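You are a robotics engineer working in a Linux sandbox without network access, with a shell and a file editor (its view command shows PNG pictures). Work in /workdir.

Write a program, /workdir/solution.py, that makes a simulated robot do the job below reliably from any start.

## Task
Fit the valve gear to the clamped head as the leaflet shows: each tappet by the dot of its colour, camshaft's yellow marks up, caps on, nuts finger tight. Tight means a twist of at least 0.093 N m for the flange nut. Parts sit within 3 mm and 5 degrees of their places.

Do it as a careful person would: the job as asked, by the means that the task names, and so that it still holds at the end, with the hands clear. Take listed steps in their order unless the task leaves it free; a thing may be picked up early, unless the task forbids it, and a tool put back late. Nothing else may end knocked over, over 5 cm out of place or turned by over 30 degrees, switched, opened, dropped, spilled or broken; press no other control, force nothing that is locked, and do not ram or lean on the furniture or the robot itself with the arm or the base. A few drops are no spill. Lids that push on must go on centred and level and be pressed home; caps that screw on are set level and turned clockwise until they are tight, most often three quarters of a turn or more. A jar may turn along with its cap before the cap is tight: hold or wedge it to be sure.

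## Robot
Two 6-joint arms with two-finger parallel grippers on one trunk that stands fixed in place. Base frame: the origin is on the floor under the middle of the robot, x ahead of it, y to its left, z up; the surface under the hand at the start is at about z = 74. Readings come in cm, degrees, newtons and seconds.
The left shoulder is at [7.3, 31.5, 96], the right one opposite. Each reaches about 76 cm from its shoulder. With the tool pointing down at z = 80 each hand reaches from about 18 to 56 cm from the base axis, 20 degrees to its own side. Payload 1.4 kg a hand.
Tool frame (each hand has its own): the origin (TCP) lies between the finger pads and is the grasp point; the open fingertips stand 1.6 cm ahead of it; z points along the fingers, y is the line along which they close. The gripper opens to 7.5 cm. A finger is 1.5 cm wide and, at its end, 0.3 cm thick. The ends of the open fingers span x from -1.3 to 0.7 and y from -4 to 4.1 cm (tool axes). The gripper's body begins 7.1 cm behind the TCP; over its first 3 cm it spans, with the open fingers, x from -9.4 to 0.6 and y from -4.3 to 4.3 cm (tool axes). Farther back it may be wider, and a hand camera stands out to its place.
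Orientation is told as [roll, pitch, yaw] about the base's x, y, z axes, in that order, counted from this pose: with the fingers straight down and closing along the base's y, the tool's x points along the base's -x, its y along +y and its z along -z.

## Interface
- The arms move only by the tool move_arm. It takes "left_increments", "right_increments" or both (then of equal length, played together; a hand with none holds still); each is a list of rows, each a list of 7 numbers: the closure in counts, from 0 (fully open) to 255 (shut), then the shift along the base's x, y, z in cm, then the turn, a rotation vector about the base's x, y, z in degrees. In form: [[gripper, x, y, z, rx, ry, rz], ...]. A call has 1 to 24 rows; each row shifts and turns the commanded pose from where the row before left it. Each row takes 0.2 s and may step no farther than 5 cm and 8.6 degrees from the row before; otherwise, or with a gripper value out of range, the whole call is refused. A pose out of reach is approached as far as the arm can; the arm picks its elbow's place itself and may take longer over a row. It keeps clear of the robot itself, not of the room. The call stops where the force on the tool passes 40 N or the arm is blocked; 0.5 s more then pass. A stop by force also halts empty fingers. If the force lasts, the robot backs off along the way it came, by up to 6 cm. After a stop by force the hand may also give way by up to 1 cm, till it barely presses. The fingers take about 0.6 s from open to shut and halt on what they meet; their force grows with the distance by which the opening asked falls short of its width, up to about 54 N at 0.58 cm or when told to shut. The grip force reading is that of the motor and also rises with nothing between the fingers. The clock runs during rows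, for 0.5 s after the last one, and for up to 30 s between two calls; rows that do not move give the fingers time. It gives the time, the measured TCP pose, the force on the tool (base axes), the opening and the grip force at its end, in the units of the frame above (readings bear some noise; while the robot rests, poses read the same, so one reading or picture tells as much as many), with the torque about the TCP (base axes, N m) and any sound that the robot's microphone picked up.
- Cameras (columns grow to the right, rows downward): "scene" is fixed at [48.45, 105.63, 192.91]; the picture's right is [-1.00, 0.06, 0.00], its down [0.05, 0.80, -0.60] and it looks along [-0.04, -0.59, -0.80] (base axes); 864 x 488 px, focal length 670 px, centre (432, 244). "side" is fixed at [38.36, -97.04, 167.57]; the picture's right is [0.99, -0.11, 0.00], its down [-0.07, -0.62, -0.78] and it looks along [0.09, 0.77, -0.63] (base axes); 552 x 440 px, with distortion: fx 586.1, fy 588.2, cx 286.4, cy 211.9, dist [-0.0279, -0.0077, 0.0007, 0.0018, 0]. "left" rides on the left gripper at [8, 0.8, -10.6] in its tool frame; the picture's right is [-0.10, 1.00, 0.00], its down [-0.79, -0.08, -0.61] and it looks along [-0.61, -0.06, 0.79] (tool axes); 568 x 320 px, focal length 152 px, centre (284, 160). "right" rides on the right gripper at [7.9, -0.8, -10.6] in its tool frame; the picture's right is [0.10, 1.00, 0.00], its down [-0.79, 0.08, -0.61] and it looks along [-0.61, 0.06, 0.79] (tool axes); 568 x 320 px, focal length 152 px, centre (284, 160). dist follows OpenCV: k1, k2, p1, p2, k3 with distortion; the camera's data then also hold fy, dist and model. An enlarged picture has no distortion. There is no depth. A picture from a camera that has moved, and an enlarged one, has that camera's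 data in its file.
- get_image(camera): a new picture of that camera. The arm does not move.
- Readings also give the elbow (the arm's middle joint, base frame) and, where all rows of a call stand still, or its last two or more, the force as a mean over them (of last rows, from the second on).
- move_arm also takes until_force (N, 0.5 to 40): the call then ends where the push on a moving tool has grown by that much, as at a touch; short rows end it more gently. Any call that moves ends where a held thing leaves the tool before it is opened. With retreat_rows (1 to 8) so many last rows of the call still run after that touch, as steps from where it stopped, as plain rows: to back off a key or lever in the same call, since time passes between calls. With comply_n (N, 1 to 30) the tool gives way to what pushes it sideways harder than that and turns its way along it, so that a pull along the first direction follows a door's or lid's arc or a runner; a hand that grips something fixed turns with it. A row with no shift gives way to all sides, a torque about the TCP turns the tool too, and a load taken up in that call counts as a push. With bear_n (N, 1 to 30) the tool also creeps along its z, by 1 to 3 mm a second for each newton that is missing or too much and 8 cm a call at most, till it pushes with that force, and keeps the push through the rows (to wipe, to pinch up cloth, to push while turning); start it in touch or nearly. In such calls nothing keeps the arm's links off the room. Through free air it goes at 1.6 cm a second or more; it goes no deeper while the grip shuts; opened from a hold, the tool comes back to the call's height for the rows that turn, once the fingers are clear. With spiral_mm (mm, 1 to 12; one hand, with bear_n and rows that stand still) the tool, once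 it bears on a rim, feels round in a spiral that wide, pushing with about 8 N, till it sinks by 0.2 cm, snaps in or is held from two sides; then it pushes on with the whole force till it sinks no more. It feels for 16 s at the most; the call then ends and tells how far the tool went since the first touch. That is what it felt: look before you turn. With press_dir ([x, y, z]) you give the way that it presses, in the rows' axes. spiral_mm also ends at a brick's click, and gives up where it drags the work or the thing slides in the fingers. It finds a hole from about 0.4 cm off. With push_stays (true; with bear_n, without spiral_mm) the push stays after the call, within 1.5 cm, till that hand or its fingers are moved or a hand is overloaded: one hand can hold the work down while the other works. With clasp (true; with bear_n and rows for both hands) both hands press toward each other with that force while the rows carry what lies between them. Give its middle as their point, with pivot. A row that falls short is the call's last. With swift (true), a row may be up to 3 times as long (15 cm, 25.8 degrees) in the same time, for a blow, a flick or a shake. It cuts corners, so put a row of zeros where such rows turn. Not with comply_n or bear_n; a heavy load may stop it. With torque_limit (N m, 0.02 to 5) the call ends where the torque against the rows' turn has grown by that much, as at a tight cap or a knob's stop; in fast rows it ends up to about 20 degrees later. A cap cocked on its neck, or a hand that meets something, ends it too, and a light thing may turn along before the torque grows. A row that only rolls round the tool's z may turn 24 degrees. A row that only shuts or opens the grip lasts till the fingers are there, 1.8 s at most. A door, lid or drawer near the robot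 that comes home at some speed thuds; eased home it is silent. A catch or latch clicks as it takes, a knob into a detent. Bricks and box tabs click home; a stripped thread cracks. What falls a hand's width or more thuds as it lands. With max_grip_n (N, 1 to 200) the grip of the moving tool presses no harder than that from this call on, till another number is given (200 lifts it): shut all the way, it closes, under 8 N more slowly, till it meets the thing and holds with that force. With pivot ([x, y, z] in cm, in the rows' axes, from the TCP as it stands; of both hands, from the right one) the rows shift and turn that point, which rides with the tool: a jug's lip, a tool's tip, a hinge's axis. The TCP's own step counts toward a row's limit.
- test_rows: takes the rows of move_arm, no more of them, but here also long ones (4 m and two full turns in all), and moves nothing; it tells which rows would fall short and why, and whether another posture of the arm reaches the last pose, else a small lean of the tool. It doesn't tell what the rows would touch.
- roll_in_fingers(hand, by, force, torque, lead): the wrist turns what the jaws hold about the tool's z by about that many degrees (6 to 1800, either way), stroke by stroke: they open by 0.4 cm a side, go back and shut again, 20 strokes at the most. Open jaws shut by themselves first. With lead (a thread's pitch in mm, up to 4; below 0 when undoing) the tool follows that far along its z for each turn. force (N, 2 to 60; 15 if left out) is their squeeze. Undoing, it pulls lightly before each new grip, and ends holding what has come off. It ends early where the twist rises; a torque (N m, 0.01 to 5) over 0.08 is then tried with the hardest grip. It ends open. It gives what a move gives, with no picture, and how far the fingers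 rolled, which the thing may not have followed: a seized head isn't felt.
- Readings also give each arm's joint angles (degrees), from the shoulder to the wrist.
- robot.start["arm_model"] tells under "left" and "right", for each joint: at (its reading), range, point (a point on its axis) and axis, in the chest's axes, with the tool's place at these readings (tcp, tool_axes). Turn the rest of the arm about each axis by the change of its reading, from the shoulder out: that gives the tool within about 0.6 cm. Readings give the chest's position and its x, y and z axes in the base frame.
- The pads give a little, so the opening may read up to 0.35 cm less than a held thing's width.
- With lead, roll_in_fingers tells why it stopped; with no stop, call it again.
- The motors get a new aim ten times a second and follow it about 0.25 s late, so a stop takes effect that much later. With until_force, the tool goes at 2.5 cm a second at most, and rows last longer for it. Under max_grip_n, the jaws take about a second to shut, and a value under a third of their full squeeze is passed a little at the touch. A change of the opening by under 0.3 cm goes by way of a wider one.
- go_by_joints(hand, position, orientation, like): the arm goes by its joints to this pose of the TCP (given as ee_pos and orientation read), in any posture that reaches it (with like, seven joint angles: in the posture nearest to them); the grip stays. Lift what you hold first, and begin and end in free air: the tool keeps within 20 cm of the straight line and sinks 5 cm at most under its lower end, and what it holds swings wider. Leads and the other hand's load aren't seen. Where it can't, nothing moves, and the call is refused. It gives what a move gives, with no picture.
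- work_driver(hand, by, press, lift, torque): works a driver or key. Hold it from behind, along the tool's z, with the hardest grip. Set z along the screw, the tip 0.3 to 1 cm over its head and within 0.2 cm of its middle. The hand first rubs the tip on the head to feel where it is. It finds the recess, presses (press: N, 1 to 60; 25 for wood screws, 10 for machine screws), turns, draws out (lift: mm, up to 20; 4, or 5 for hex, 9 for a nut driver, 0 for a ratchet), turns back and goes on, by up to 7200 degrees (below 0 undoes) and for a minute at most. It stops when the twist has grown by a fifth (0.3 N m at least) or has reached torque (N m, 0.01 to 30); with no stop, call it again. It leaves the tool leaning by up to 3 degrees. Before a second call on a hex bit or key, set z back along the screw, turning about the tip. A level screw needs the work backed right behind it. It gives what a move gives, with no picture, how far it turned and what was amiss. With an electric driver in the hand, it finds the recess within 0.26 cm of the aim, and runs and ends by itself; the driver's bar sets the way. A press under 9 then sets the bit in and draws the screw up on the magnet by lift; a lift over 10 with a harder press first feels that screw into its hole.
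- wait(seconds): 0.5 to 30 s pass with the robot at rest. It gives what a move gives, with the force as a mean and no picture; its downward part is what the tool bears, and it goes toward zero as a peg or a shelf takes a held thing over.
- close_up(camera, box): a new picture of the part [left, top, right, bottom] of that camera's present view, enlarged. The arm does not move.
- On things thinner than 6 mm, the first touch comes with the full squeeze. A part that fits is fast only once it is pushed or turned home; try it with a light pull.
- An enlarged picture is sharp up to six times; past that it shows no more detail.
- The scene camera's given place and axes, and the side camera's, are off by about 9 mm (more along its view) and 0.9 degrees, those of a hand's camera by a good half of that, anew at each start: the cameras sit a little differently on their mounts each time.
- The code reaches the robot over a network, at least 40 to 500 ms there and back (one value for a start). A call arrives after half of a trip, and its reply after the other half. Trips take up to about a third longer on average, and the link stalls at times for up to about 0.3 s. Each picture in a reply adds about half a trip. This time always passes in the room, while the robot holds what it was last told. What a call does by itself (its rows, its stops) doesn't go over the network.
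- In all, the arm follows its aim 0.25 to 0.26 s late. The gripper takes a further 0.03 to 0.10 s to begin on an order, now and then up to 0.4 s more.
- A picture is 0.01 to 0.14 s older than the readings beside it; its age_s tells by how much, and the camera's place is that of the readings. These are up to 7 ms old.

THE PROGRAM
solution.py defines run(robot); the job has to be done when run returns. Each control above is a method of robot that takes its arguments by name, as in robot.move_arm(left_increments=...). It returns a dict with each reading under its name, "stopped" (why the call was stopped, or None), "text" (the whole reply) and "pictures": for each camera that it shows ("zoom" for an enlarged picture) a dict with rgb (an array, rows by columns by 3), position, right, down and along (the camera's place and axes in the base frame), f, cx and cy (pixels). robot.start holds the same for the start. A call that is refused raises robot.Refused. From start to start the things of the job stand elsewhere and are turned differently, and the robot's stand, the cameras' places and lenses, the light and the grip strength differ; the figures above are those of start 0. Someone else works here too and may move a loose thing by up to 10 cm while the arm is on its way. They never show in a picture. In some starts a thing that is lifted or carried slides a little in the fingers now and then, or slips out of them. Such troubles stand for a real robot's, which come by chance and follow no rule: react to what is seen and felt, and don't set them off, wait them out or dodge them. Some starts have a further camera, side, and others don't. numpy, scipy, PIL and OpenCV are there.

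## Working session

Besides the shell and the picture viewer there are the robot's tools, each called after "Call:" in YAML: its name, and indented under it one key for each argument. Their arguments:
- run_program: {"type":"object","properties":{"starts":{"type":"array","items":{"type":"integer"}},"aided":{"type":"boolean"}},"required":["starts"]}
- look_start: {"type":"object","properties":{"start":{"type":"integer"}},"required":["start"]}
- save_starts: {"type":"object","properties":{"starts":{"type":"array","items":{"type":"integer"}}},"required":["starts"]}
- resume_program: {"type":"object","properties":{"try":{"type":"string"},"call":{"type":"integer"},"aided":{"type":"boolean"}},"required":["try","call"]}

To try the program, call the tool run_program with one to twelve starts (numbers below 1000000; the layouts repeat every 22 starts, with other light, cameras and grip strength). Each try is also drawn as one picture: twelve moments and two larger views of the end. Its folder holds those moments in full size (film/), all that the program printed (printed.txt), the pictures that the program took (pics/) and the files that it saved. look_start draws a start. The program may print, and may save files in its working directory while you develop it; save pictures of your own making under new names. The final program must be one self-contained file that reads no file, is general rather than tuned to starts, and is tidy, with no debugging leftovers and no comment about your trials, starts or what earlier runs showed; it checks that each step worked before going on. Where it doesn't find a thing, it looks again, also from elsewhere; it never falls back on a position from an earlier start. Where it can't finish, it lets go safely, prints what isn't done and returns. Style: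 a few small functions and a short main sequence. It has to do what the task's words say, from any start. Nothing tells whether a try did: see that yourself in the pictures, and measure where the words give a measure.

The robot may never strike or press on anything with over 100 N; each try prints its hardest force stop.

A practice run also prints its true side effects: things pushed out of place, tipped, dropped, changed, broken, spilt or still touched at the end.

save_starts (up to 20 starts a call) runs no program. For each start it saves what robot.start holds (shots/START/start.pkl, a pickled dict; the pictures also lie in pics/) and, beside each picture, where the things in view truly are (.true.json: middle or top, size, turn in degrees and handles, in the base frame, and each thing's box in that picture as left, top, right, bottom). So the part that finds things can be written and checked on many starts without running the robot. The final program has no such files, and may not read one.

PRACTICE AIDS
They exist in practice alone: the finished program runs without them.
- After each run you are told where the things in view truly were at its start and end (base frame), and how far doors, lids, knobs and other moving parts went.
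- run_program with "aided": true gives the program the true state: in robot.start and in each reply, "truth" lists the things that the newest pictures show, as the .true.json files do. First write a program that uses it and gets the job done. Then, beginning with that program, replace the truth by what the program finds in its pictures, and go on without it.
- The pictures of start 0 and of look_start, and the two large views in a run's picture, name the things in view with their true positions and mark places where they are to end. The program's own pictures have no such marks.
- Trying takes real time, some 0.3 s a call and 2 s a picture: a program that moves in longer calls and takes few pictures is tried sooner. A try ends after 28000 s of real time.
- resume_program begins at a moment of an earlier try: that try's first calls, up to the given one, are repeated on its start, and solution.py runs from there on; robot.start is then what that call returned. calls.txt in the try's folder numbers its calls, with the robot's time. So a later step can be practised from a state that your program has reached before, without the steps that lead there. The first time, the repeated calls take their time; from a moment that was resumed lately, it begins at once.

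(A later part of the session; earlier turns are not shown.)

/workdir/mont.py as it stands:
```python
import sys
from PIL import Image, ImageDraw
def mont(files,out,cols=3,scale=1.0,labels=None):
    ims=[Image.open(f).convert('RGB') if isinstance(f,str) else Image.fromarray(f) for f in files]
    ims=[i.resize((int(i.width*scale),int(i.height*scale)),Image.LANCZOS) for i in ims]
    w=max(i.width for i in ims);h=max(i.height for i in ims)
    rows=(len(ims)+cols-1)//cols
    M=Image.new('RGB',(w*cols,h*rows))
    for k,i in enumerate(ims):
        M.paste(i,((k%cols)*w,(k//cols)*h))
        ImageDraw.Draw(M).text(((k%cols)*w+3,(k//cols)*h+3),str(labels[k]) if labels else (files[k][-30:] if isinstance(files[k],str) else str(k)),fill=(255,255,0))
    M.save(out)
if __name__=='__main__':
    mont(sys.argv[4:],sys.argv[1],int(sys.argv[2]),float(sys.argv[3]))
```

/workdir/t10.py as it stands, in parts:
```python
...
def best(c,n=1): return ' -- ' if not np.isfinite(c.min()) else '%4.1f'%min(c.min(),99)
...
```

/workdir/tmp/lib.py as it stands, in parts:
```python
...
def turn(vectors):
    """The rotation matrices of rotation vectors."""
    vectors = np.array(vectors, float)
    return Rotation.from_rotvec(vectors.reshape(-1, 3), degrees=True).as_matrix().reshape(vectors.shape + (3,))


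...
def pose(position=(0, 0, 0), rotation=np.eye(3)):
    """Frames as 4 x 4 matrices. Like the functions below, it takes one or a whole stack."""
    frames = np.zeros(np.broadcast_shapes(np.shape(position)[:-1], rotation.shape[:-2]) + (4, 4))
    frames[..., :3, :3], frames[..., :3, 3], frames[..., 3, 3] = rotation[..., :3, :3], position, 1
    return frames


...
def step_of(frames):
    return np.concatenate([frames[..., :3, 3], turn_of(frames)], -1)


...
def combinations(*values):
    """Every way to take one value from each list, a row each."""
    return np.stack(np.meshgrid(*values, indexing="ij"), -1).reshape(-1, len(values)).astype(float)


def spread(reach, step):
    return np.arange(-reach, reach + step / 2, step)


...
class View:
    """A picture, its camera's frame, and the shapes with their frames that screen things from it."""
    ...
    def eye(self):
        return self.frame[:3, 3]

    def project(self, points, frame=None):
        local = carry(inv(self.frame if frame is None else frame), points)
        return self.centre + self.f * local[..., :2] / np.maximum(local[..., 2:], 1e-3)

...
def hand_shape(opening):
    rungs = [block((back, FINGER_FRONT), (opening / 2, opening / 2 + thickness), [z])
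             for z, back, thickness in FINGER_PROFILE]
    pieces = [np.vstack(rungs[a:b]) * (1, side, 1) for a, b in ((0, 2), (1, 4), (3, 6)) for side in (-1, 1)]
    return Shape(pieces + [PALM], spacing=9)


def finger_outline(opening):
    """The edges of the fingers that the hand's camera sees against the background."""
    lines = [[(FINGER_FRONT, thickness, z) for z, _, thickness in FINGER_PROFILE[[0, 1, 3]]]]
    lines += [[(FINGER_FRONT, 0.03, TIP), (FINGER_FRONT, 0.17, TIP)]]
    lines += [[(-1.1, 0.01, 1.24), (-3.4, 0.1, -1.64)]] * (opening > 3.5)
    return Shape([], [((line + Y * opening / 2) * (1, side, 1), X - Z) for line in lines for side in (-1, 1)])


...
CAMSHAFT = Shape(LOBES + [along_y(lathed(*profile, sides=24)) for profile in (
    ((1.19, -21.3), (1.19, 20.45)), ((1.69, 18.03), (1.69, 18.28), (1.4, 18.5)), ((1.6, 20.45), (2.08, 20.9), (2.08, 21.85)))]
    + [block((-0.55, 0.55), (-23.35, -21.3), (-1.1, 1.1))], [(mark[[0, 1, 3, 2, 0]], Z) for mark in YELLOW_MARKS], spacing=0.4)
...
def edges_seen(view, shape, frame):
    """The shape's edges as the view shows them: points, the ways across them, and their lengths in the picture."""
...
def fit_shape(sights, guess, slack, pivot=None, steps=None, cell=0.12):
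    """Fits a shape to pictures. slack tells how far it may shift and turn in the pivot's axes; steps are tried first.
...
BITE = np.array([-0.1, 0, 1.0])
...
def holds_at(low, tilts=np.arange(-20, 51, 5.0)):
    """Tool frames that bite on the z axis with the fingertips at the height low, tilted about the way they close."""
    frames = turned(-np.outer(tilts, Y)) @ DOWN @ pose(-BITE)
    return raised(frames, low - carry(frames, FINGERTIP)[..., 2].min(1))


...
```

View /workdir/tmp/m.png

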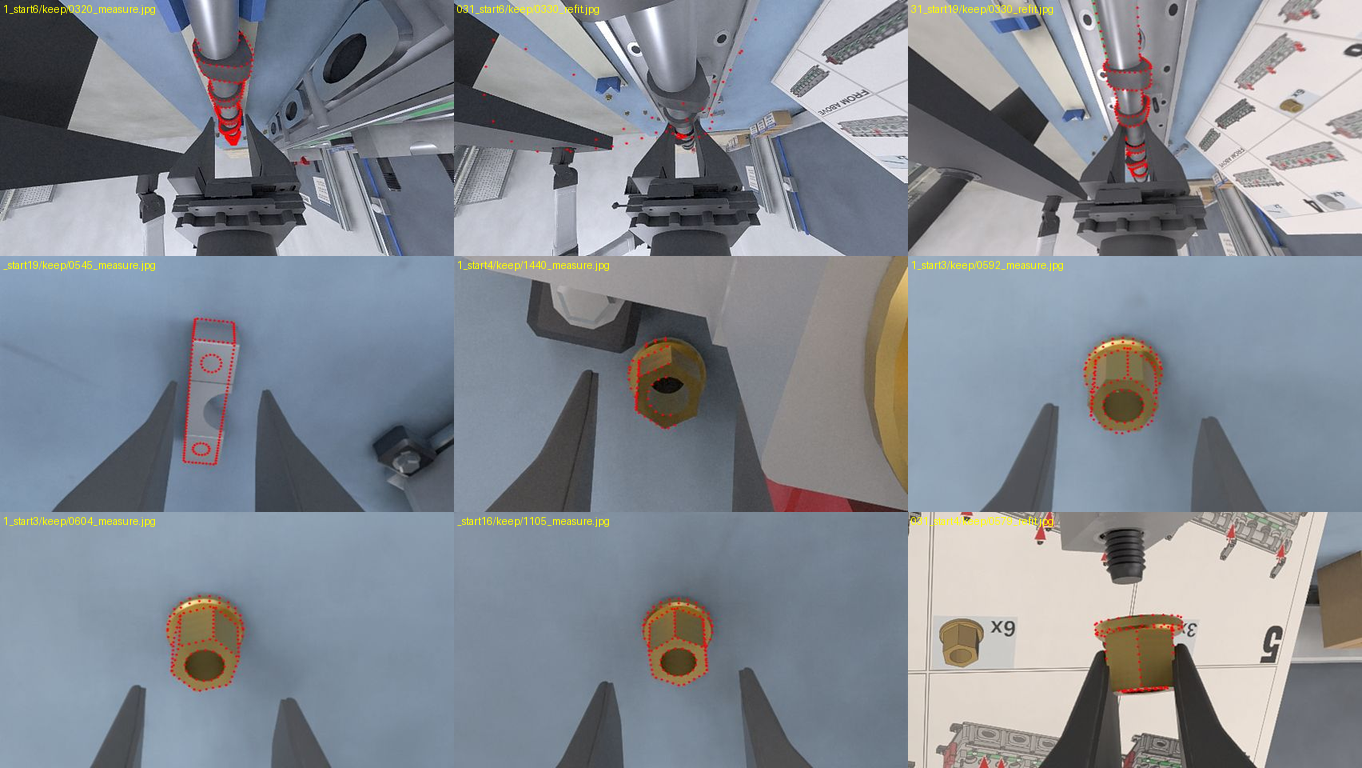

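```bash
cd /workdir; cat > tmp/dbg.py <<'E'
import sys;sys.path.insert(0,'/workdir')
from tmp.lib import *
import json,pickle
from PIL import Image
from mont import mont
np.set_printoptions(precision=2,suppress=True,linewidth=220)
P='runs/030_start1/pics/'
def load(n):
    d=json.load(open(P+f'{n}_zoom.json'));d['rgb']=np.array(Image.open(P+f'{n}_zoom.png').convert('RGB'));return View(d)
mount=pose([7.9,-.8,-10.6],np.array([[.1,1,0],[-.79,.08,-.61],[-.61,.06,.79]]).T);u,_,w=np.linalg.svd(mount[:3,:3]);mount[:3,:3]=u@w
ims=[]
v=load(588);v.frame=mount
t,m=fit_shape([(v,finger_outline(3.14))],np.eye(4),[.7]*3+[.3]*3,steps=combinations(*[spread(1.35,.15)]*3,[0],[0],[0]),cell=.15);print('tool',step_of(t),m);mount=inv(t)@mount
for n in(587,588,592,595):
    v=load(n);v.frame=mount;v.screens=[(hand_shape(3.2),np.eye(4))];best=[]
    for y in(2.7,-2.6):
      for end in(-90,90):
        h=pose(y*Y,turn(-np.sign(y)*21*Y)@turn(end*Z))@holds_at(-.75,[5])[0];g=inv(h)
        F,m=fit_shape([(v,CAMSHAFT)],g,[.4,.05,.4,8,8,8],pose(BITE),combinations(spread(.6,.3),[0],spread(.6,.3),spread(20,10),spread(20,2),spread(9,1.5)),.15)
        best.append((m,y,end,F,g))
    m,y,end,F,g=max(best,key=lambda b:b[0]);print(n,[round(b[0],2) for b in best],y,end,step_of(pose(-BITE)@F@inv(g)@pose(BITE)))
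    im=v.rgb.astype(np.uint8).copy()
    for q in v.project(edges_seen(v,CAMSHAFT,F)[0]): cv2.circle(im,tuple(q.astype(int).tolist()),1,(255,0,0),-1)
    ims.append(im)
mont(ims,'tmp/m.png',2,1.)
E
python3 tmp/dbg.py
```

```text
tool [-0.09 -0.29 -0.44  0.02 -0.02 -0.01] 0.9820333683202616Traceback (most recent call last):
  File "/workdir/tmp/dbg.py", line 19, in <module>
    F,m=fit_shape([(v,CAMSHAFT)],g,[.4,.05,.4,8,8,8],pose(BITE),combinations(spread(.6,.3),[0],spread(.6,.3),spread(20,10),spread(20,2),spread(9,1.5)),.15)
        ~~~~~~~~~^^^^^^^^^^^^^^^^^^^^^^^^^^^^^^^^^^^^^^^^^^^^^^^^^^^^^^^^^^^^^^^^^^^^^^^^^^^^^^^^^^^^^^^^^^^^^^^^^^^^^^^^^^^^^^^^^^^^^^^^^^^^^^^^^^^^^^^^^^
  File "/workdir/tmp/lib.py", line 472, in fit_shape
    step = np.zeros(6) if steps is None else search_shape(sights, guess, steps, cell, pivot)
                                             ~~~~~~~~~~~~^^^^^^^^^^^^^^^^^^^^^^^^^^^^^^^^^^^
  File "/workdir/tmp/lib.py", line 445, in search_shape
    inner, outer = (view.colours(view.project(carry(moves, points + way * cell * across)), image)
    ^^^^^^^^^^^^
  File "/workdir/tmp/lib.py", line 445, in <genexpr>
    inner, outer = (view.colours(view.project(carry(moves, points + way * cell * across)), image)
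                    ~~~~~~~~~~~~^^^^^^^^^^^^^^^^^^^^^^^^^^^^^^^^^^^^^^^^^^^^^^^^^^^^^^^^^^^^^^^^^
  File "/workdir/tmp/lib.py", line 151, in colours
    return cv2.remap(self.rgb if image is None else image, places, None, cv2.INTER_LINEAR,
           ~~~~~~~~~^^^^^^^^^^^^^^^^^^^^^^^^^^^^^^^^^^^^^^^^^^^^^^^^^^^^^^^^^^^^^^^^^^^^^^
                     borderMode=cv2.BORDER_REPLICATE)
                     ^^^^^^^^^^^^^^^^^^^^^^^^^^^^^^^^
cv2.error: OpenCV(4.12.0) /io/opencv/modules/imgproc/src/imgwarp.cpp:1713: error: (-215:Assertion failed) dst.cols < SHRT_MAX && dst.rows < SHRT_MAX && src.cols < SHRT_MAX && src.rows < SHRT_MAX in function 'remap'
```

View /workdir/tmp/m.png

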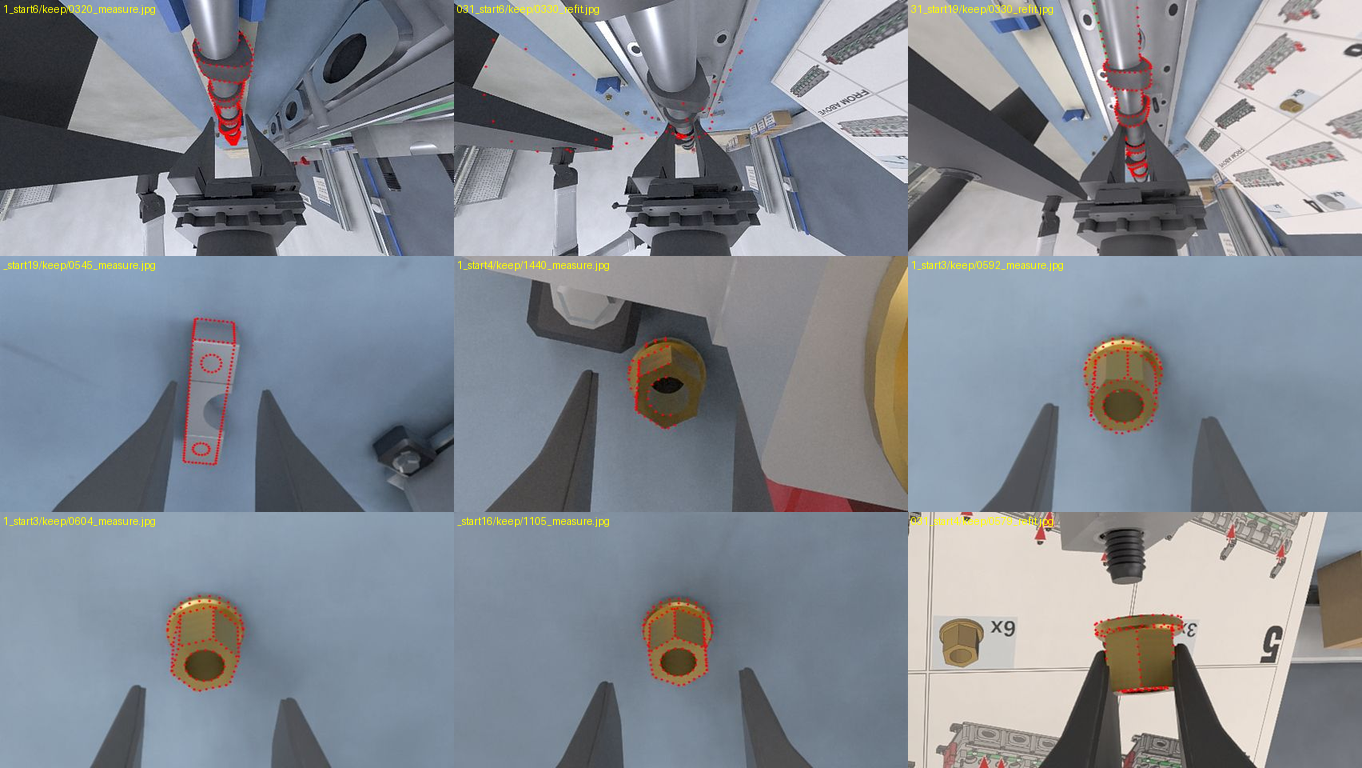

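```bash
cd /workdir; sed -i 's/spread(.6,.3),\[0\],spread(.6,.3),spread(20,10),spread(20,2),spread(9,1.5)/spread(.3,.3),[0],spread(.3,.3),spread(20,10),spread(16,2),spread(9,1.5)/' tmp/dbg.py; python3 tmp/dbg.py
```

```text
tool [-0.09 -0.29 -0.44  0.02 -0.02 -0.01] 0.9820333683202616
587 [np.float64(0.39), np.float64(0.75), np.float64(0.75), np.float64(0.38)] -2.6 -90 [ 0.3   0.02 -0.05 -4.58 -7.85  6.62]
588 [np.float64(0.61), np.float64(0.77), np.float64(0.77), np.float64(0.62)] -2.6 -90 [ 0.33  0.01 -0.07 -3.33 -7.79  6.67]
592 [np.float64(0.43), np.float64(0.79), np.float64(0.78), np.float64(0.38)] 2.7 90 [ 0.33  0.    0.01 -3.13 -1.4  11.05]
595 [np.float64(0.47), np.float64(0.85), np.float64(0.83), np.float64(0.57)] 2.7 90 [ 0.34 -0.01  0.01 -4.73 -8.5  13.01]
```

```bash
cd /workdir; ls; wc -l src/*.py; nproc; free -g
```

```text
__pycache__
base0.py
cal1.py
cal2.py
cal3.py
dev.py
dims.py
exp.py
exp_base.py
exp_cal.py
feas.py
fitarm.py
fitarm2.py
fitfinger.py
geo.py
harness.py
kin.py
lag.py
layouts.py
mk.py
mont.py
pics
plan_test.py
pt.sh
runs
shots
show.py
solution.py
src
start0
t1.py
t10.py
t2.py
t3.py
t4.py
t5.py
t6.py
t7.py
t8.py
t9.py
tmp
trace_job.py
truth.py
viz.py
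x1.py
  251 src/a_geo.py
   49 src/b_kin.py
  193 src/c_shapes.py
  189 src/d_arm.py
  171 src/e_find.py
  115 src/f_plan.py
  304 src/g_bench.py
  302 src/h_job.py
 1574 total
2
               total        used        free      shared  buff/cache   available
Mem:               3           0           3           0           0           3
Swap:              0           0           0
```

```bash
cd /workdir; cat src/a_geo.py src/b_kin.py src/c_shapes.py
```

```text
"""Fits tappets, camshaft, caps and nuts to the clamped cylinder head.

Lengths are in cm and angles in degrees. The world frame is the head's own: its origin lies on the
bench under the head's middle, y runs along the bores away from the red fork, and z points up.
Every picture is placed in that frame by the dots and bolt holes on the head's deck.
"""
from contextlib import suppress
from functools import cached_property, lru_cache
from itertools import product

import cv2
import numpy as np
from numpy.linalg import inv, norm
from scipy.optimize import least_squares
from scipy.spatial import ConvexHull
from scipy.spatial.transform import Rotation

# ---------------------------------------------------------------- dimensions

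BENCH_IN_BASE = 74.0
DECK = 8.1
BORES = np.array([-16.0, -11.9, -6.7, -2.6, 2.6, 6.7, 11.9, 16.0])
DOTS = np.array([(-3.0, y, DECK) for y in BORES])
BOLT_HOLES = np.array([(x, y, DECK) for x in (-4.8, 4.8) for y in (-16.6, -9.3, -3, 3, 9.3, 16.6)])
PEDESTALS = (0.0, -19.5, 19.5)
TAPPET_SEAT, BEARING = DECK - 1.7, DECK + 2.9
STUD_X, STUD_TOP = 2.7, DECK + 5.85
X, Y, Z = np.eye(3)


# ---------------------------------------------------------------- poses

def unit(v):
    return v / norm(v, axis=-1, keepdims=True)


def turn(vectors):
    """The rotation matrices of rotation vectors."""
    vectors = np.array(vectors, float)
    return Rotation.from_rotvec(vectors.reshape(-1, 3), degrees=True).as_matrix().reshape(vectors.shape + (3,))


def turn_of(frames):
    vectors = Rotation.from_matrix(frames[..., :3, :3].reshape(-1, 3, 3)).as_rotvec(degrees=True)
    return vectors.reshape(frames.shape[:-2] + (3,))


def pose(position=(0, 0, 0), rotation=np.eye(3)):
    """Frames as 4 x 4 matrices. Like the functions below, it takes one or a whole stack."""
    frames = np.zeros(np.broadcast_shapes(np.shape(position)[:-1], rotation.shape[:-2]) + (4, 4))
    frames[..., :3, :3], frames[..., :3, 3], frames[..., 3, 3] = rotation[..., :3, :3], position, 1
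    return frames


def raised(frames, height):
    return pose(np.multiply.outer(height, Z)) @ frames


def backed(tools, distance):
    """Tool frames drawn back as straight up as they can be without moving the way that the fingers close."""
    return pose(distance * unit(Z - tools[..., 2:3, 1] * tools[..., :3, 1])) @ tools


def turned(vectors):
    return pose(rotation=turn(vectors))


def frame_of(step):
    """The frame of six numbers: a shift and a rotation vector."""
    return pose(step[..., :3], turn(step[..., 3:]))


def step_of(frames):
    return np.concatenate([frames[..., :3, 3], turn_of(frames)], -1)


def carry(frames, points):
    shifts = frames[:3, 3] if frames.ndim == 2 else frames[..., None, :3, 3]
    return np.asarray(points, float) @ np.swapaxes(frames[..., :3, :3], -1, -2) + shifts


def gap(a, b):
    """Distance and angle between frames."""
    step = step_of(inv(a) @ b)
    return norm(step[..., :3], axis=-1), norm(step[..., 3:], axis=-1)


def angle_between(a, b):
    return np.degrees(np.arccos(np.clip((unit(a) * unit(b)).sum(-1), -1, 1)))


def combinations(*values):
    """Every way to take one value from each list, a row each."""
    return np.stack(np.meshgrid(*values, indexing="ij"), -1).reshape(-1, len(values)).astype(float)


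def spread(reach, step):
    return np.arange(-reach, reach + step / 2, step)


# ---------------------------------------------------------------- pictures

class View:
    """A picture, its camera's frame, and the shapes with their frames that screen things from it."""

    def __init__(self, picture):
        self.rgb = picture["rgb"].astype(np.float32)
        self.f, self.centre = picture["f"], np.array([picture["cx"], picture["cy"]])
        self.size = np.array(self.rgb.shape[1::-1])
        u, _, v = np.linalg.svd(np.array([picture[axis] for axis in ("right", "down", "along")]).T)
        self.frame, self.screens = pose(picture["position"], u @ v), []
        shades = np.log(self.rgb + 20) @ np.float32([[0.33, 1.2, -0.7], [0.34, 0, 1.4], [0.33, -1.2, -0.7]])
        self.shades = {0: cv2.GaussianBlur(shades, (0, 0), 0.8)}

    @property
    def eye(self):
        return self.frame[:3, 3]

    def project(self, points, frame=None):
        local = carry(inv(self.frame if frame is None else frame), points)
        return self.centre + self.f * local[..., :2] / np.maximum(local[..., 2:], 1e-3)

    def at_height(self, pixels, height):
        flat = (np.asarray(pixels, float) - self.centre) / self.f
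        rays = np.concatenate([flat, np.ones_like(flat[..., :1])], -1) @ self.frame[:3, :3].T
        return self.eye + rays * (height - self.eye[2]) / np.minimum(rays[..., 2:], -1e-3)

    def pixel_at(self, points):
        """The size of a pixel at about these points."""
        return np.mean(np.abs((points - self.eye) @ self.frame[:3, 2])) / self.f

    def holds(self, pixels, border=3):
        return ((pixels > border) & (pixels < self.size - border)).all(-1)

    def shows(self, points, swell=0.08):
        shown = self.holds(self.project(points))
        for shape, frame in self.screens:
            shown[shown] = ~shape.hides(frame, self.eye, points[shown], swell)
        return shown

    def softened(self, length, points):
        """Brightness and hue, blurred by about this length at those points."""
        level = int(max(0, round(2 * np.log2(length / self.pixel_at(points)))))
        if level not in self.shades:
            self.shades[level] = cv2.GaussianBlur(self.shades[0], (0, 0), 0.8 * 2 ** (level / 2))
        return self.shades[level]

    def colours(self, pixels, image=None):
        """The colours at a two-dimensional array of pixel places."""
        places = np.clip(pixels - 0.5, -9, 9999).astype(np.float32)
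        return cv2.remap(self.rgb if image is None else image, places, None, cv2.INTER_LINEAR,
                         borderMode=cv2.BORDER_REPLICATE)

    def plan(self, xs, ys, height, image=None):
        """The picture as it lies on a level plane, rows along x and columns along y."""
        return self.colours(self.project(combinations(xs, ys, [height]).reshape(len(xs), len(ys), 3)), image)


def greenness(rgb):
    return (rgb[..., 1] - (rgb[..., 0] + rgb[..., 2]) / 2) / (rgb.sum(-1) / 3 + 25)


def peak(scores):
    """The place of a score map's highest value, to a fraction of a cell, and that value."""
    at = np.array(np.unravel_index(scores.argmax(), scores.shape))
    if (at == 0).any() or (at == np.array(scores.shape) - 1).any():
        return at.astype(float), 0.0
    top = scores[tuple(at)]
    before, after = (np.array([scores[tuple(at + way * step)] for step in np.eye(2, dtype=int)]) for way in (-1, 1))
    return at + 0.5 * (before - after) / np.minimum(before + after - 2 * top, -1e-9), top


# ---------------------------------------------------------------- placing a camera by the head

def disc_scores(view, cell, margin):
    """How much each spot of the deck looks like a bolt hole and like a dot, and the spots' x and y."""
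    xs, ys = np.arange(-6 - margin, 6 + margin, cell), np.arange(-18 - margin, 18 + margin, cell)
    deck = view.plan(xs, ys, DECK)
    maps = []
    for image, radius, half, least in ((np.log(deck.max(-1) + 20), 0.5, 0.75, 0.06), (greenness(deck), 0.7, 0.8, 0.04)):
        n = int(round(half / cell))
        distance = np.hypot(*np.mgrid[-n:n + 1, -n:n + 1]) * cell
        disc = np.clip((distance - radius) / 0.12, -0.5, 0.5).astype(np.float32)
        disc = (disc - disc.mean()) / disc.std() / disc.size
        box = (2 * n + 1,) * 2
        contrast = np.sqrt(np.maximum(cv2.blur(image ** 2, box) - cv2.blur(image, box) ** 2, least ** 2))
        maps.append(cv2.filter2D(image, -1, disc) / contrast)
    return maps, xs, ys


def deck_marks(view, reach, least):
    """The deck's discs found within reach of where the view expects them: their places and their pixels."""
    cell = 0.05 if reach < 0.5 else 0.1
    maps, xs, ys = disc_scores(view, cell, reach + 0.3)
    n = int(round(reach / cell))
    places, pixels = [], []
    for scores, discs in zip(maps, (BOLT_HOLES, DOTS)):
        for disc in discs:
            i, j = np.abs(xs - disc[0]).argmin() - n, np.abs(ys - disc[1]).argmin() - n
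            at, score = peak(scores[i:i + 2 * n + 1, j:j + 2 * n + 1])
            pixel = view.project([xs[i] + at[0] * cell, ys[j] + at[1] * cell, DECK])
            if score > least and view.holds(pixel, 4):
                places.append(disc)
                pixels.append(pixel)
    return np.reshape(places, (-1, 3)), np.reshape(pixels, (-1, 2))


def slide_onto_deck(view, reach):
    """Shifts and turns the view's camera to where the deck's discs match best."""
    maps, xs, ys = disc_scores(view, 0.1, reach + 5)
    maps = [cv2.GaussianBlur(cv2.dilate(np.maximum(m - 0.5, 0), np.ones((7, 7))), (0, 0), 2)[::2, ::2].copy() for m in maps]
    cell, n = 0.2, int(reach / 0.2)
    steps = combinations([0], [0], spread(3, 1.5), spread(6, 3), spread(6, 3), spread(8, 2))
    moves = pose(DECK * Z) @ frame_of(steps) @ pose(-DECK * Z)
    totals = np.zeros((len(moves), 2 * n + 1, 2 * n + 1), np.float32)
    for scores, discs in zip(maps, (BOLT_HOLES, DOTS)):
        seen = view.at_height(view.project(carry(moves, discs)), DECK)[..., :2]
        corners = np.clip(np.round((seen - (xs[0], ys[0])) / cell) - n, 0, np.array(scores.shape) - 2 * n - 1)
        for total, places in zip(totals, corners.astype(int)):
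            for i, j in places:
                total += scores[i:i + 2 * n + 1, j:j + 2 * n + 1]
    best, i, j = np.unravel_index(totals.argmax(), totals.shape)
    view.frame = inv(pose([(i - n) * cell, (j - n) * cell, 0]) @ moves[best]) @ view.frame


def place_view(view, doubt):
    """Corrects the view's frame by the deck; doubt is how far off the deck may seem. Returns the marks used."""
    guess = view.frame
    if doubt > 1:
        slide_onto_deck(view, doubt)
    slack = np.array([doubt] * 3 + [2 * doubt] * 3)
    for reach, least, noise in ((0.9, 0.65, 0.15), (0.6, 0.7, 0.06), (0.3, 0.8, 0.02), (0.2, 0.8, 0.012))[doubt <= 1:]:
        places, pixels = deck_marks(view, reach, least)
        if len(places) < 4:
            break
        scale = norm(places - view.eye, axis=1, keepdims=True) / view.f

        so_far = step_of(inv(guess) @ view.frame)

        def misses(more):
            off = (view.project(places, guess @ frame_of(so_far + more)) - pixels) * scale / noise
            return np.r_[off.ravel(), (so_far + more) / slack]

        fit = least_squares(misses, np.zeros(6), loss="cauchy", f_scale=2)
        view.frame = guess @ frame_of(so_far + fit.x)
        good = norm(fit.fun[:-6].reshape(-1, 2), axis=1) < 5
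    else:
        if good.sum() >= 5 and np.ptp(places[good, 0]) > 1:
            return places[good], pixels[good]
    view.frame = guess
    return None
# ---------------------------------------------------------------- the arms' geometry

DOWN = np.diag([-1.0, 1.0, -1.0, 1.0])
SHOULDERS = {"left": np.array([6.0, 30.0, 96.0]), "right": np.array([6.0, -30.0, 96.0])}
UPPER_ARM, FOREARM, ELBOW_BEND, WRIST, HAND, CRANK = 26.4, 25.22, 13.77, 7.4, 16.63, 4.4
JOINT_AXES = np.array([Z, Y, Y, Y, -X, Z])
JOINT_STEPS = np.array([0 * X, 2 * X, UPPER_ARM * Z, FOREARM * Z, WRIST * Z, 0 * Z])
JOINT_ZEROS = np.array([0, 0, -ELBOW_BEND, ELBOW_BEND, 0, 0])
JOINT_RANGE = np.array([[-100, -45, 23, -85, -82, -115], [100, 112, 160, 85, 82, 115]])
HAND_MIDDLE = (-CRANK, 0, 4 - HAND)
STIFFNESS = np.radians([8000, 8000, 8000, 1000, 1000, 1000])  # N cm a degree


def joints_for(tools):
    """Joint angles for tool frames given from the shoulder. Out of reach, the elbow comes out straight."""
    along, across = tools[..., :3, 2], tools[..., :3, 0]
    wrist = tools[..., :3, 3] - HAND * along - CRANK * across
    swing = np.arctan2(wrist[..., 1], wrist[..., 0])
    out = np.stack([np.cos(swing), np.sin(swing), 0 * swing], -1)
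    aside = np.cross(Z, out)
    pitch = np.arctan2((along * out).sum(-1), along[..., 2]) % (2 * np.pi)
    r = (wrist * out).sum(-1) - WRIST * np.sin(pitch) - 2
    h = wrist[..., 2] - WRIST * np.cos(pitch)
    bend = np.arccos(np.clip((r ** 2 + h ** 2 - UPPER_ARM ** 2 - FOREARM ** 2) / (2 * UPPER_ARM * FOREARM), -1, 1))
    lift = np.arctan2(r, h) - np.arctan2(FOREARM * np.sin(bend), UPPER_ARM + FOREARM * np.cos(bend))
    elbow = bend + np.radians(ELBOW_BEND)
    unrolled = np.cross(aside, np.sin(pitch)[..., None] * out + np.cos(pitch)[..., None] * Z)
    roll = np.arctan2((across * np.cross(along, unrolled)).sum(-1), (across * unrolled).sum(-1))
    lean = np.arcsin(np.clip((along * aside).sum(-1), -1, 1))
    return np.degrees(np.stack([swing, lift, elbow, pitch - lift - elbow, lean, roll], -1))


def links(joints):
    """The frames of the six joints and of the tool, from the shoulder."""
    steps = pose(JOINT_STEPS, turn(JOINT_AXES * (joints + JOINT_ZEROS)[..., None]))
    frames = [steps[..., 0, :, :]]
    for i in range(1, 6):
        frames.append(frames[-1] @ steps[..., i, :, :])
    return frames + [frames[-1] @ pose([CRANK, 0, HAND])]


def torques(joints, point, force):
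    """The torques on the joints, in N cm, of a force at this point of the tool frame."""
    frames = links(joints)
    place = (frames[-1] @ [*point, 1])[..., :3]
    return np.stack([np.cross(frame[..., :3, :3] @ axis, place - frame[..., :3, 3]) @ force
                     for frame, axis in zip(frames, JOINT_AXES)], -1)


# ---------------------------------------------------------------- shapes

class Shape:
    """Convex pieces, and lines drawn on them as (points, the way they face). Points are spread along all edges."""

    def __init__(self, pieces, lines=(), spacing=0.2):
        hulls = [ConvexHull(piece) for piece in pieces]
        self.pieces = [(hull.points[hull.vertices], np.unique(hull.equations.round(4), axis=0)) for hull in hulls]
        edges = [(a, b, facing, facing) for line, facing in lines for a, b in zip(line, line[1:])]
        for hull in hulls:
            for i, k in np.argwhere(hull.neighbors > np.arange(hull.nsimplex)[:, None]):
                faces = hull.equations[[i, hull.neighbors[i, k]], :3]
                if faces[0] @ faces[1] < 0.9999:
                    edges.append((*hull.points[np.delete(hull.simplices[i], k)], *faces))
        edges = np.array(edges, float)
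        counts = np.maximum(np.round(norm(edges[:, 1] - edges[:, 0], axis=1) / spacing), 1).astype(int)
        edges = np.repeat(edges, counts, axis=0)
        self.steps = (edges[:, 1] - edges[:, 0]) / np.repeat(counts, counts)[:, None]
        self.points = edges[:, 0] + self.steps * np.concatenate([np.arange(n) + 0.5 for n in counts])[:, None]
        self.faces = edges[:, 2:]
        bends = angle_between(edges[:, 2], edges[:, 3])
        self.sharp = (bends > 25) | (bends < 0.1)

    def box(self, frame, margin):
        """The corners of a box round the shape at this frame."""
        return carry(frame, block(*np.c_[self.points.min(0) - margin, self.points.max(0) + margin]))

    def hides(self, frame, eye, points, swell):
        """Which points lie behind this shape, grown by swell, as seen from the eye."""
        eye, points = carry(inv(frame), eye), carry(inv(frame), points)
        hidden = np.zeros(len(points), bool)
        for _, planes in self.pieces:
            slopes = (points - eye) @ planes[:, :3].T + 1e-9
            crossings = (swell - eye @ planes[:, :3].T - planes[:, 3]) / slopes
            enters = np.where(slopes < 0, crossings, 0).max(1)
            hidden |= enters < np.where(slopes > 0, crossings, 1).min(1, initial=1)
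        return hidden


def block(xs, ys, zs):
    return combinations(xs, ys, zs)


def ring(radius, centre=(0, 0, 0), sides=40):
    """A level polygon round a circle, with its first corner repeated at the end."""
    angles = np.linspace(0, 2 * np.pi, sides + 1)
    return np.c_[np.cos(angles), np.sin(angles), 0 * angles] * radius / np.cos(np.pi / sides) + centre


def lathed(*profile, centre=(0, 0), sides=40):
    """An upright round piece from pairs of radius and height."""
    return np.vstack([ring(radius, (*centre, z), sides)[1:] for radius, z in profile])


def along_y(piece):
    return piece @ turn(-90 * X).T


FINGER_PROFILE = np.array([(1.6, -0.75, 0.29), (-1.1, -3.4, 0.76), (-2.4, -4.8, 1.3), (-3.5, -6.8, 1.76),
                           (-4.6, -9.4, 2.8), (-7.0, -9.4, 2.8)])  # z, back edge, thickness
TIP, FINGER_FRONT = 1.6, 0.6
FINGERTIP = block((FINGER_PROFILE[0, 1], FINGER_FRONT), [0], [TIP])
PALM = block((-9.4, 0.6), (-4.5, 4.5), (-6, -10))


@lru_cache
def hand_shape(opening):
    rungs = [block((back, FINGER_FRONT), (opening / 2, opening / 2 + thickness), [z])
             for z, back, thickness in FINGER_PROFILE]
    pieces = [np.vstack(rungs[a:b]) * (1, side, 1) for a, b in ((0, 2), (1, 4), (3, 6)) for side in (-1, 1)]
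    return Shape(pieces + [PALM], spacing=9)


def finger_outline(opening):
    """The edges of the fingers that the hand's camera sees against the background."""
    lines = [[(FINGER_FRONT, thickness, z) for z, _, thickness in FINGER_PROFILE[[0, 1, 3]]]]
    lines += [[(FINGER_FRONT, 0.03, TIP), (FINGER_FRONT, 0.17, TIP)]]
    lines += [[(-1.1, 0.01, 1.24), (-3.4, 0.1, -1.64)]] * (opening > 3.5)
    return Shape([], [((line + Y * opening / 2) * (1, side, 1), X - Z) for line in lines for side in (-1, 1)])


TAPPET = Shape([lathed((1.5, 0), (1.55, 0.05), (1.55, 0.84), (1.5, 0.9)),
                lathed((1.5, 0.9), (1.55, 1.15), (1.55, 2.55), (1.5, 2.6))])
CAP = Shape([block((-3.8, 3.8), (-0.9, 0.9), (0, 2))], [(ring(0.45, (x, 0, 2), 16), Z) for x in (-STUD_X, STUD_X)])
NUT = Shape([lathed((0.85, 0), (0.85, 0.18), sides=24), lathed((0.65, 0.2), (0.65, 1.34), sides=6)],
            [(ring(0.425, 1.34 * Z, 16), Z)], spacing=0.15)

LOBES = [along_y(np.vstack([lathed((1.58, y - 0.65), (1.58, y + 0.65), sides=24),
                            lathed((0.95, y - 0.65), (0.95, y + 0.65), centre=(0, -1.33), sides=16)])) @ turn(nose * Y).T
         for y, nose in zip(BORES, (135, -135, -45, -135, 135, 45, -45, 45))]
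YELLOW_MARKS = [block((-0.45, 0.45), (-23.2, -21.45), [1.1]), block((-0.4, 0.4), (20.9, 21.85), [2.1])]
CAMSHAFT = Shape(LOBES + [along_y(lathed(*profile, sides=24)) for profile in (
    ((1.19, -21.3), (1.19, 20.45)), ((1.69, 18.03), (1.69, 18.28), (1.4, 18.5)), ((1.6, 20.45), (2.08, 20.9), (2.08, 21.85)))]
    + [block((-0.55, 0.55), (-23.35, -21.3), (-1.1, 1.1))], [(mark[[0, 1, 3, 2, 0]], Z) for mark in YELLOW_MARKS], spacing=0.4)
REST_MIDDLE, REST_PLATE, ON_REST = -17 * X, 0.5, 3.95
REST = Shape([block((-2.9, 2.9), (-12, 12), (0, REST_PLATE))]
             + [block((-2.4, 2.4), np.array([8.6, 10]) * end, (0, 4.6)) for end in (-1, 1)]
             + [block((-2.5, 2.5), np.array([10, 11.7]) * end, (0, 1.1)) for end in (-1, 1)], spacing=9)
SHEET = block((0, 0.4), (-20.7, 20.7), (0, 30)) @ turn(30 * Y).T + 0.4 * Z
LEAFLET = Shape([SHEET], spacing=1)
LEAFLET_STAND = Shape([SHEET, block((0, 19.7), (-20.7, 20.7), (0, 0.4)),
                       np.vstack([block((0, 19), (-14.5, 14.5), [0]), block([13], (-14.5, 14.5), [22])])], spacing=99)
TRUNK = Shape([block((-8, 17), (-44, 44), (80, 87))] + [lathed((5.5, 87), (5.5, 101), centre=shoulder[:2], sides=8)
                                                        for shoulder in SHOULDERS.values()], spacing=99)

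POSTS = [block(xs, (-0.9, 0.9), (DECK - BEARING, 0)) for xs in ((-3.8, -1.2), (1.2, 3.8))]
SADDLE = block((-1.2, 1.2), (-0.9, 0.9), (DECK - BEARING, -1.2))
STUDS, STUD_ENDS = ([lathed((0.4, low), (0.4, STUD_TOP - BEARING - 0.1), (0.3, STUD_TOP - BEARING), centre=(x, 0), sides=12)
                     for x in (-STUD_X, STUD_X)] for low in (0, 2))
PEDESTAL, CAPPED = Shape(POSTS + STUDS), Shape([CAP.pieces[0][0]] + STUD_ENDS)
HEAD = Shape([block((-7.3, 7.3), (-21, 21), (0, DECK)), block((-7.9, 7.9), (-19, 19), (0, DECK - 1)),
              block((-2.3, 2.3), (-23, -21), (4, DECK + 4.1))]
             + [block((x - 1.2, x + 1.2), (-23.6, 23.6), (0, 1.6)) for x in (-4.8, 4.8)]
             + [block((x - 0.45, x + 0.45), (-20, 20), (DECK, DECK + 0.5)) for x in (-6.6, 6.6)]
             + [piece + (0, y, BEARING) for y in PEDESTALS for piece in POSTS + [SADDLE] + STUDS], spacing=9)


# ---------------------------------------------------------------- fitting a shape to a picture

def edges_seen(view, shape, frame):
    """The shape's edges as the view shows them: points, the ways across them, and their lengths in the picture."""
    rays = unit(shape.points - carry(inv(frame), view.eye))
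    front = (rays[:, None] * shape.faces).sum(-1) < 0
    seen = np.flatnonzero(np.where(shape.sharp, front.any(1), front[:, 0] != front[:, 1]))
    points = carry(frame, shape.points[seen])
    shown = view.shows(points) & ~shape.hides(frame, view.eye, points, -0.02)
    across = np.cross(rays[seen], shape.steps[seen])[shown] @ frame[:3, :3].T
    return points[shown], unit(across), norm(across, axis=1)


def strength(change):
    """How much a change of colour looks like an edge, from 0 to 1."""
    squared = (change ** 2).sum(-1)
    return squared / (squared + 0.12 ** 2)


def search_shape(sights, frame, steps, cell, pivot):
    """The step about the pivot that lays the shape best on the pictures' edges. A sight is a view and a shape."""
    scores = np.zeros(len(steps))
    for view, shape in sights:
        points, across, lengths = (part[::2] for part in edges_seen(view, shape, frame))
        if len(points):
            image = view.softened(0.5 * cell, points)
            moves = pivot @ frame_of(steps) @ inv(pivot)
            inner, outer = (view.colours(view.project(carry(moves, points + way * cell * across)), image)
                            for way in (-0.7, 0.7))
            scores = scores + np.sqrt(norm(inner - outer, axis=-1)) @ lengths
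    return steps[np.argmax(scores)]


def edges_near(view, shape, frame, offsets):
    """For each edge point that the view shows, how strong an edge lies at each of these offsets across it."""
    points, across, lengths = edges_seen(view, shape, frame)
    if not len(points):
        return points, across, lengths, np.zeros((0, len(offsets)))
    image = view.softened(offsets[1] - offsets[0], points)
    width = max(offsets[1] - offsets[0], view.pixel_at(points)) * 1.5
    inner, outer = (view.colours(view.project(points[:, None] + across[:, None] * (offsets + way)[:, None]), image)
                    for way in (-width, width))
    found = strength(inner - outer)
    crests = (found > np.roll(found, 1, 1)) & (found >= np.roll(found, -1, 1))
    crests[:, [0, -1]] = False
    return points, across, lengths, found * crests


def fit_shape(sights, guess, slack, pivot=None, steps=None, cell=0.12):
    """Fits a shape to pictures. slack tells how far it may shift and turn in the pivot's axes; steps are tried first.

    Returns its frame and the share of its edges that the pictures bear out.
    """
    pivot = guess if pivot is None else pivot
    step = np.zeros(6) if steps is None else search_shape(sights, guess, steps, cell, pivot)
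    stiffness = 1 / np.maximum(slack, 1e-4) ** 2
    finest = max(0.02, 0.7 * min(view.pixel_at(guess[:3, 3]) for view, _ in sights))
    for blur in np.geomspace(max(cell, finest), finest, 4):
        anchor, offsets = pivot @ frame_of(step), np.linspace(-3.5, 3.5, 41) * blur
        points, across, lengths, found = map(np.concatenate, zip(
            *(edges_near(view, shape, anchor @ inv(pivot) @ guess, offsets) for view, shape in sights)))
        if len(points) < 8:
            return guess, 0.0
        across = across @ anchor[:3, :3]
        effects = np.c_[across, np.radians(np.cross(carry(inv(anchor), points), across))]
        change = np.zeros(6)
        for _ in range(8):
            votes = found * np.exp(-0.5 * ((offsets - (effects @ change)[:, None]) / blur) ** 2)
            votes *= (lengths / (votes.sum(1) + 0.15) / blur ** 2)[:, None]
            change = np.linalg.solve(effects.T * votes.sum(1) @ effects + np.diag(stiffness),
                                     effects.T @ votes @ offsets - stiffness * step)
        step = step_of(frame_of(step) @ frame_of(change))
    borne_out = (found * (np.abs(offsets - (effects @ change)[:, None]) < 2 * blur)).max(1)
    return pivot @ frame_of(step) @ inv(pivot) @ guess, borne_out @ lengths / lengths.sum()
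```

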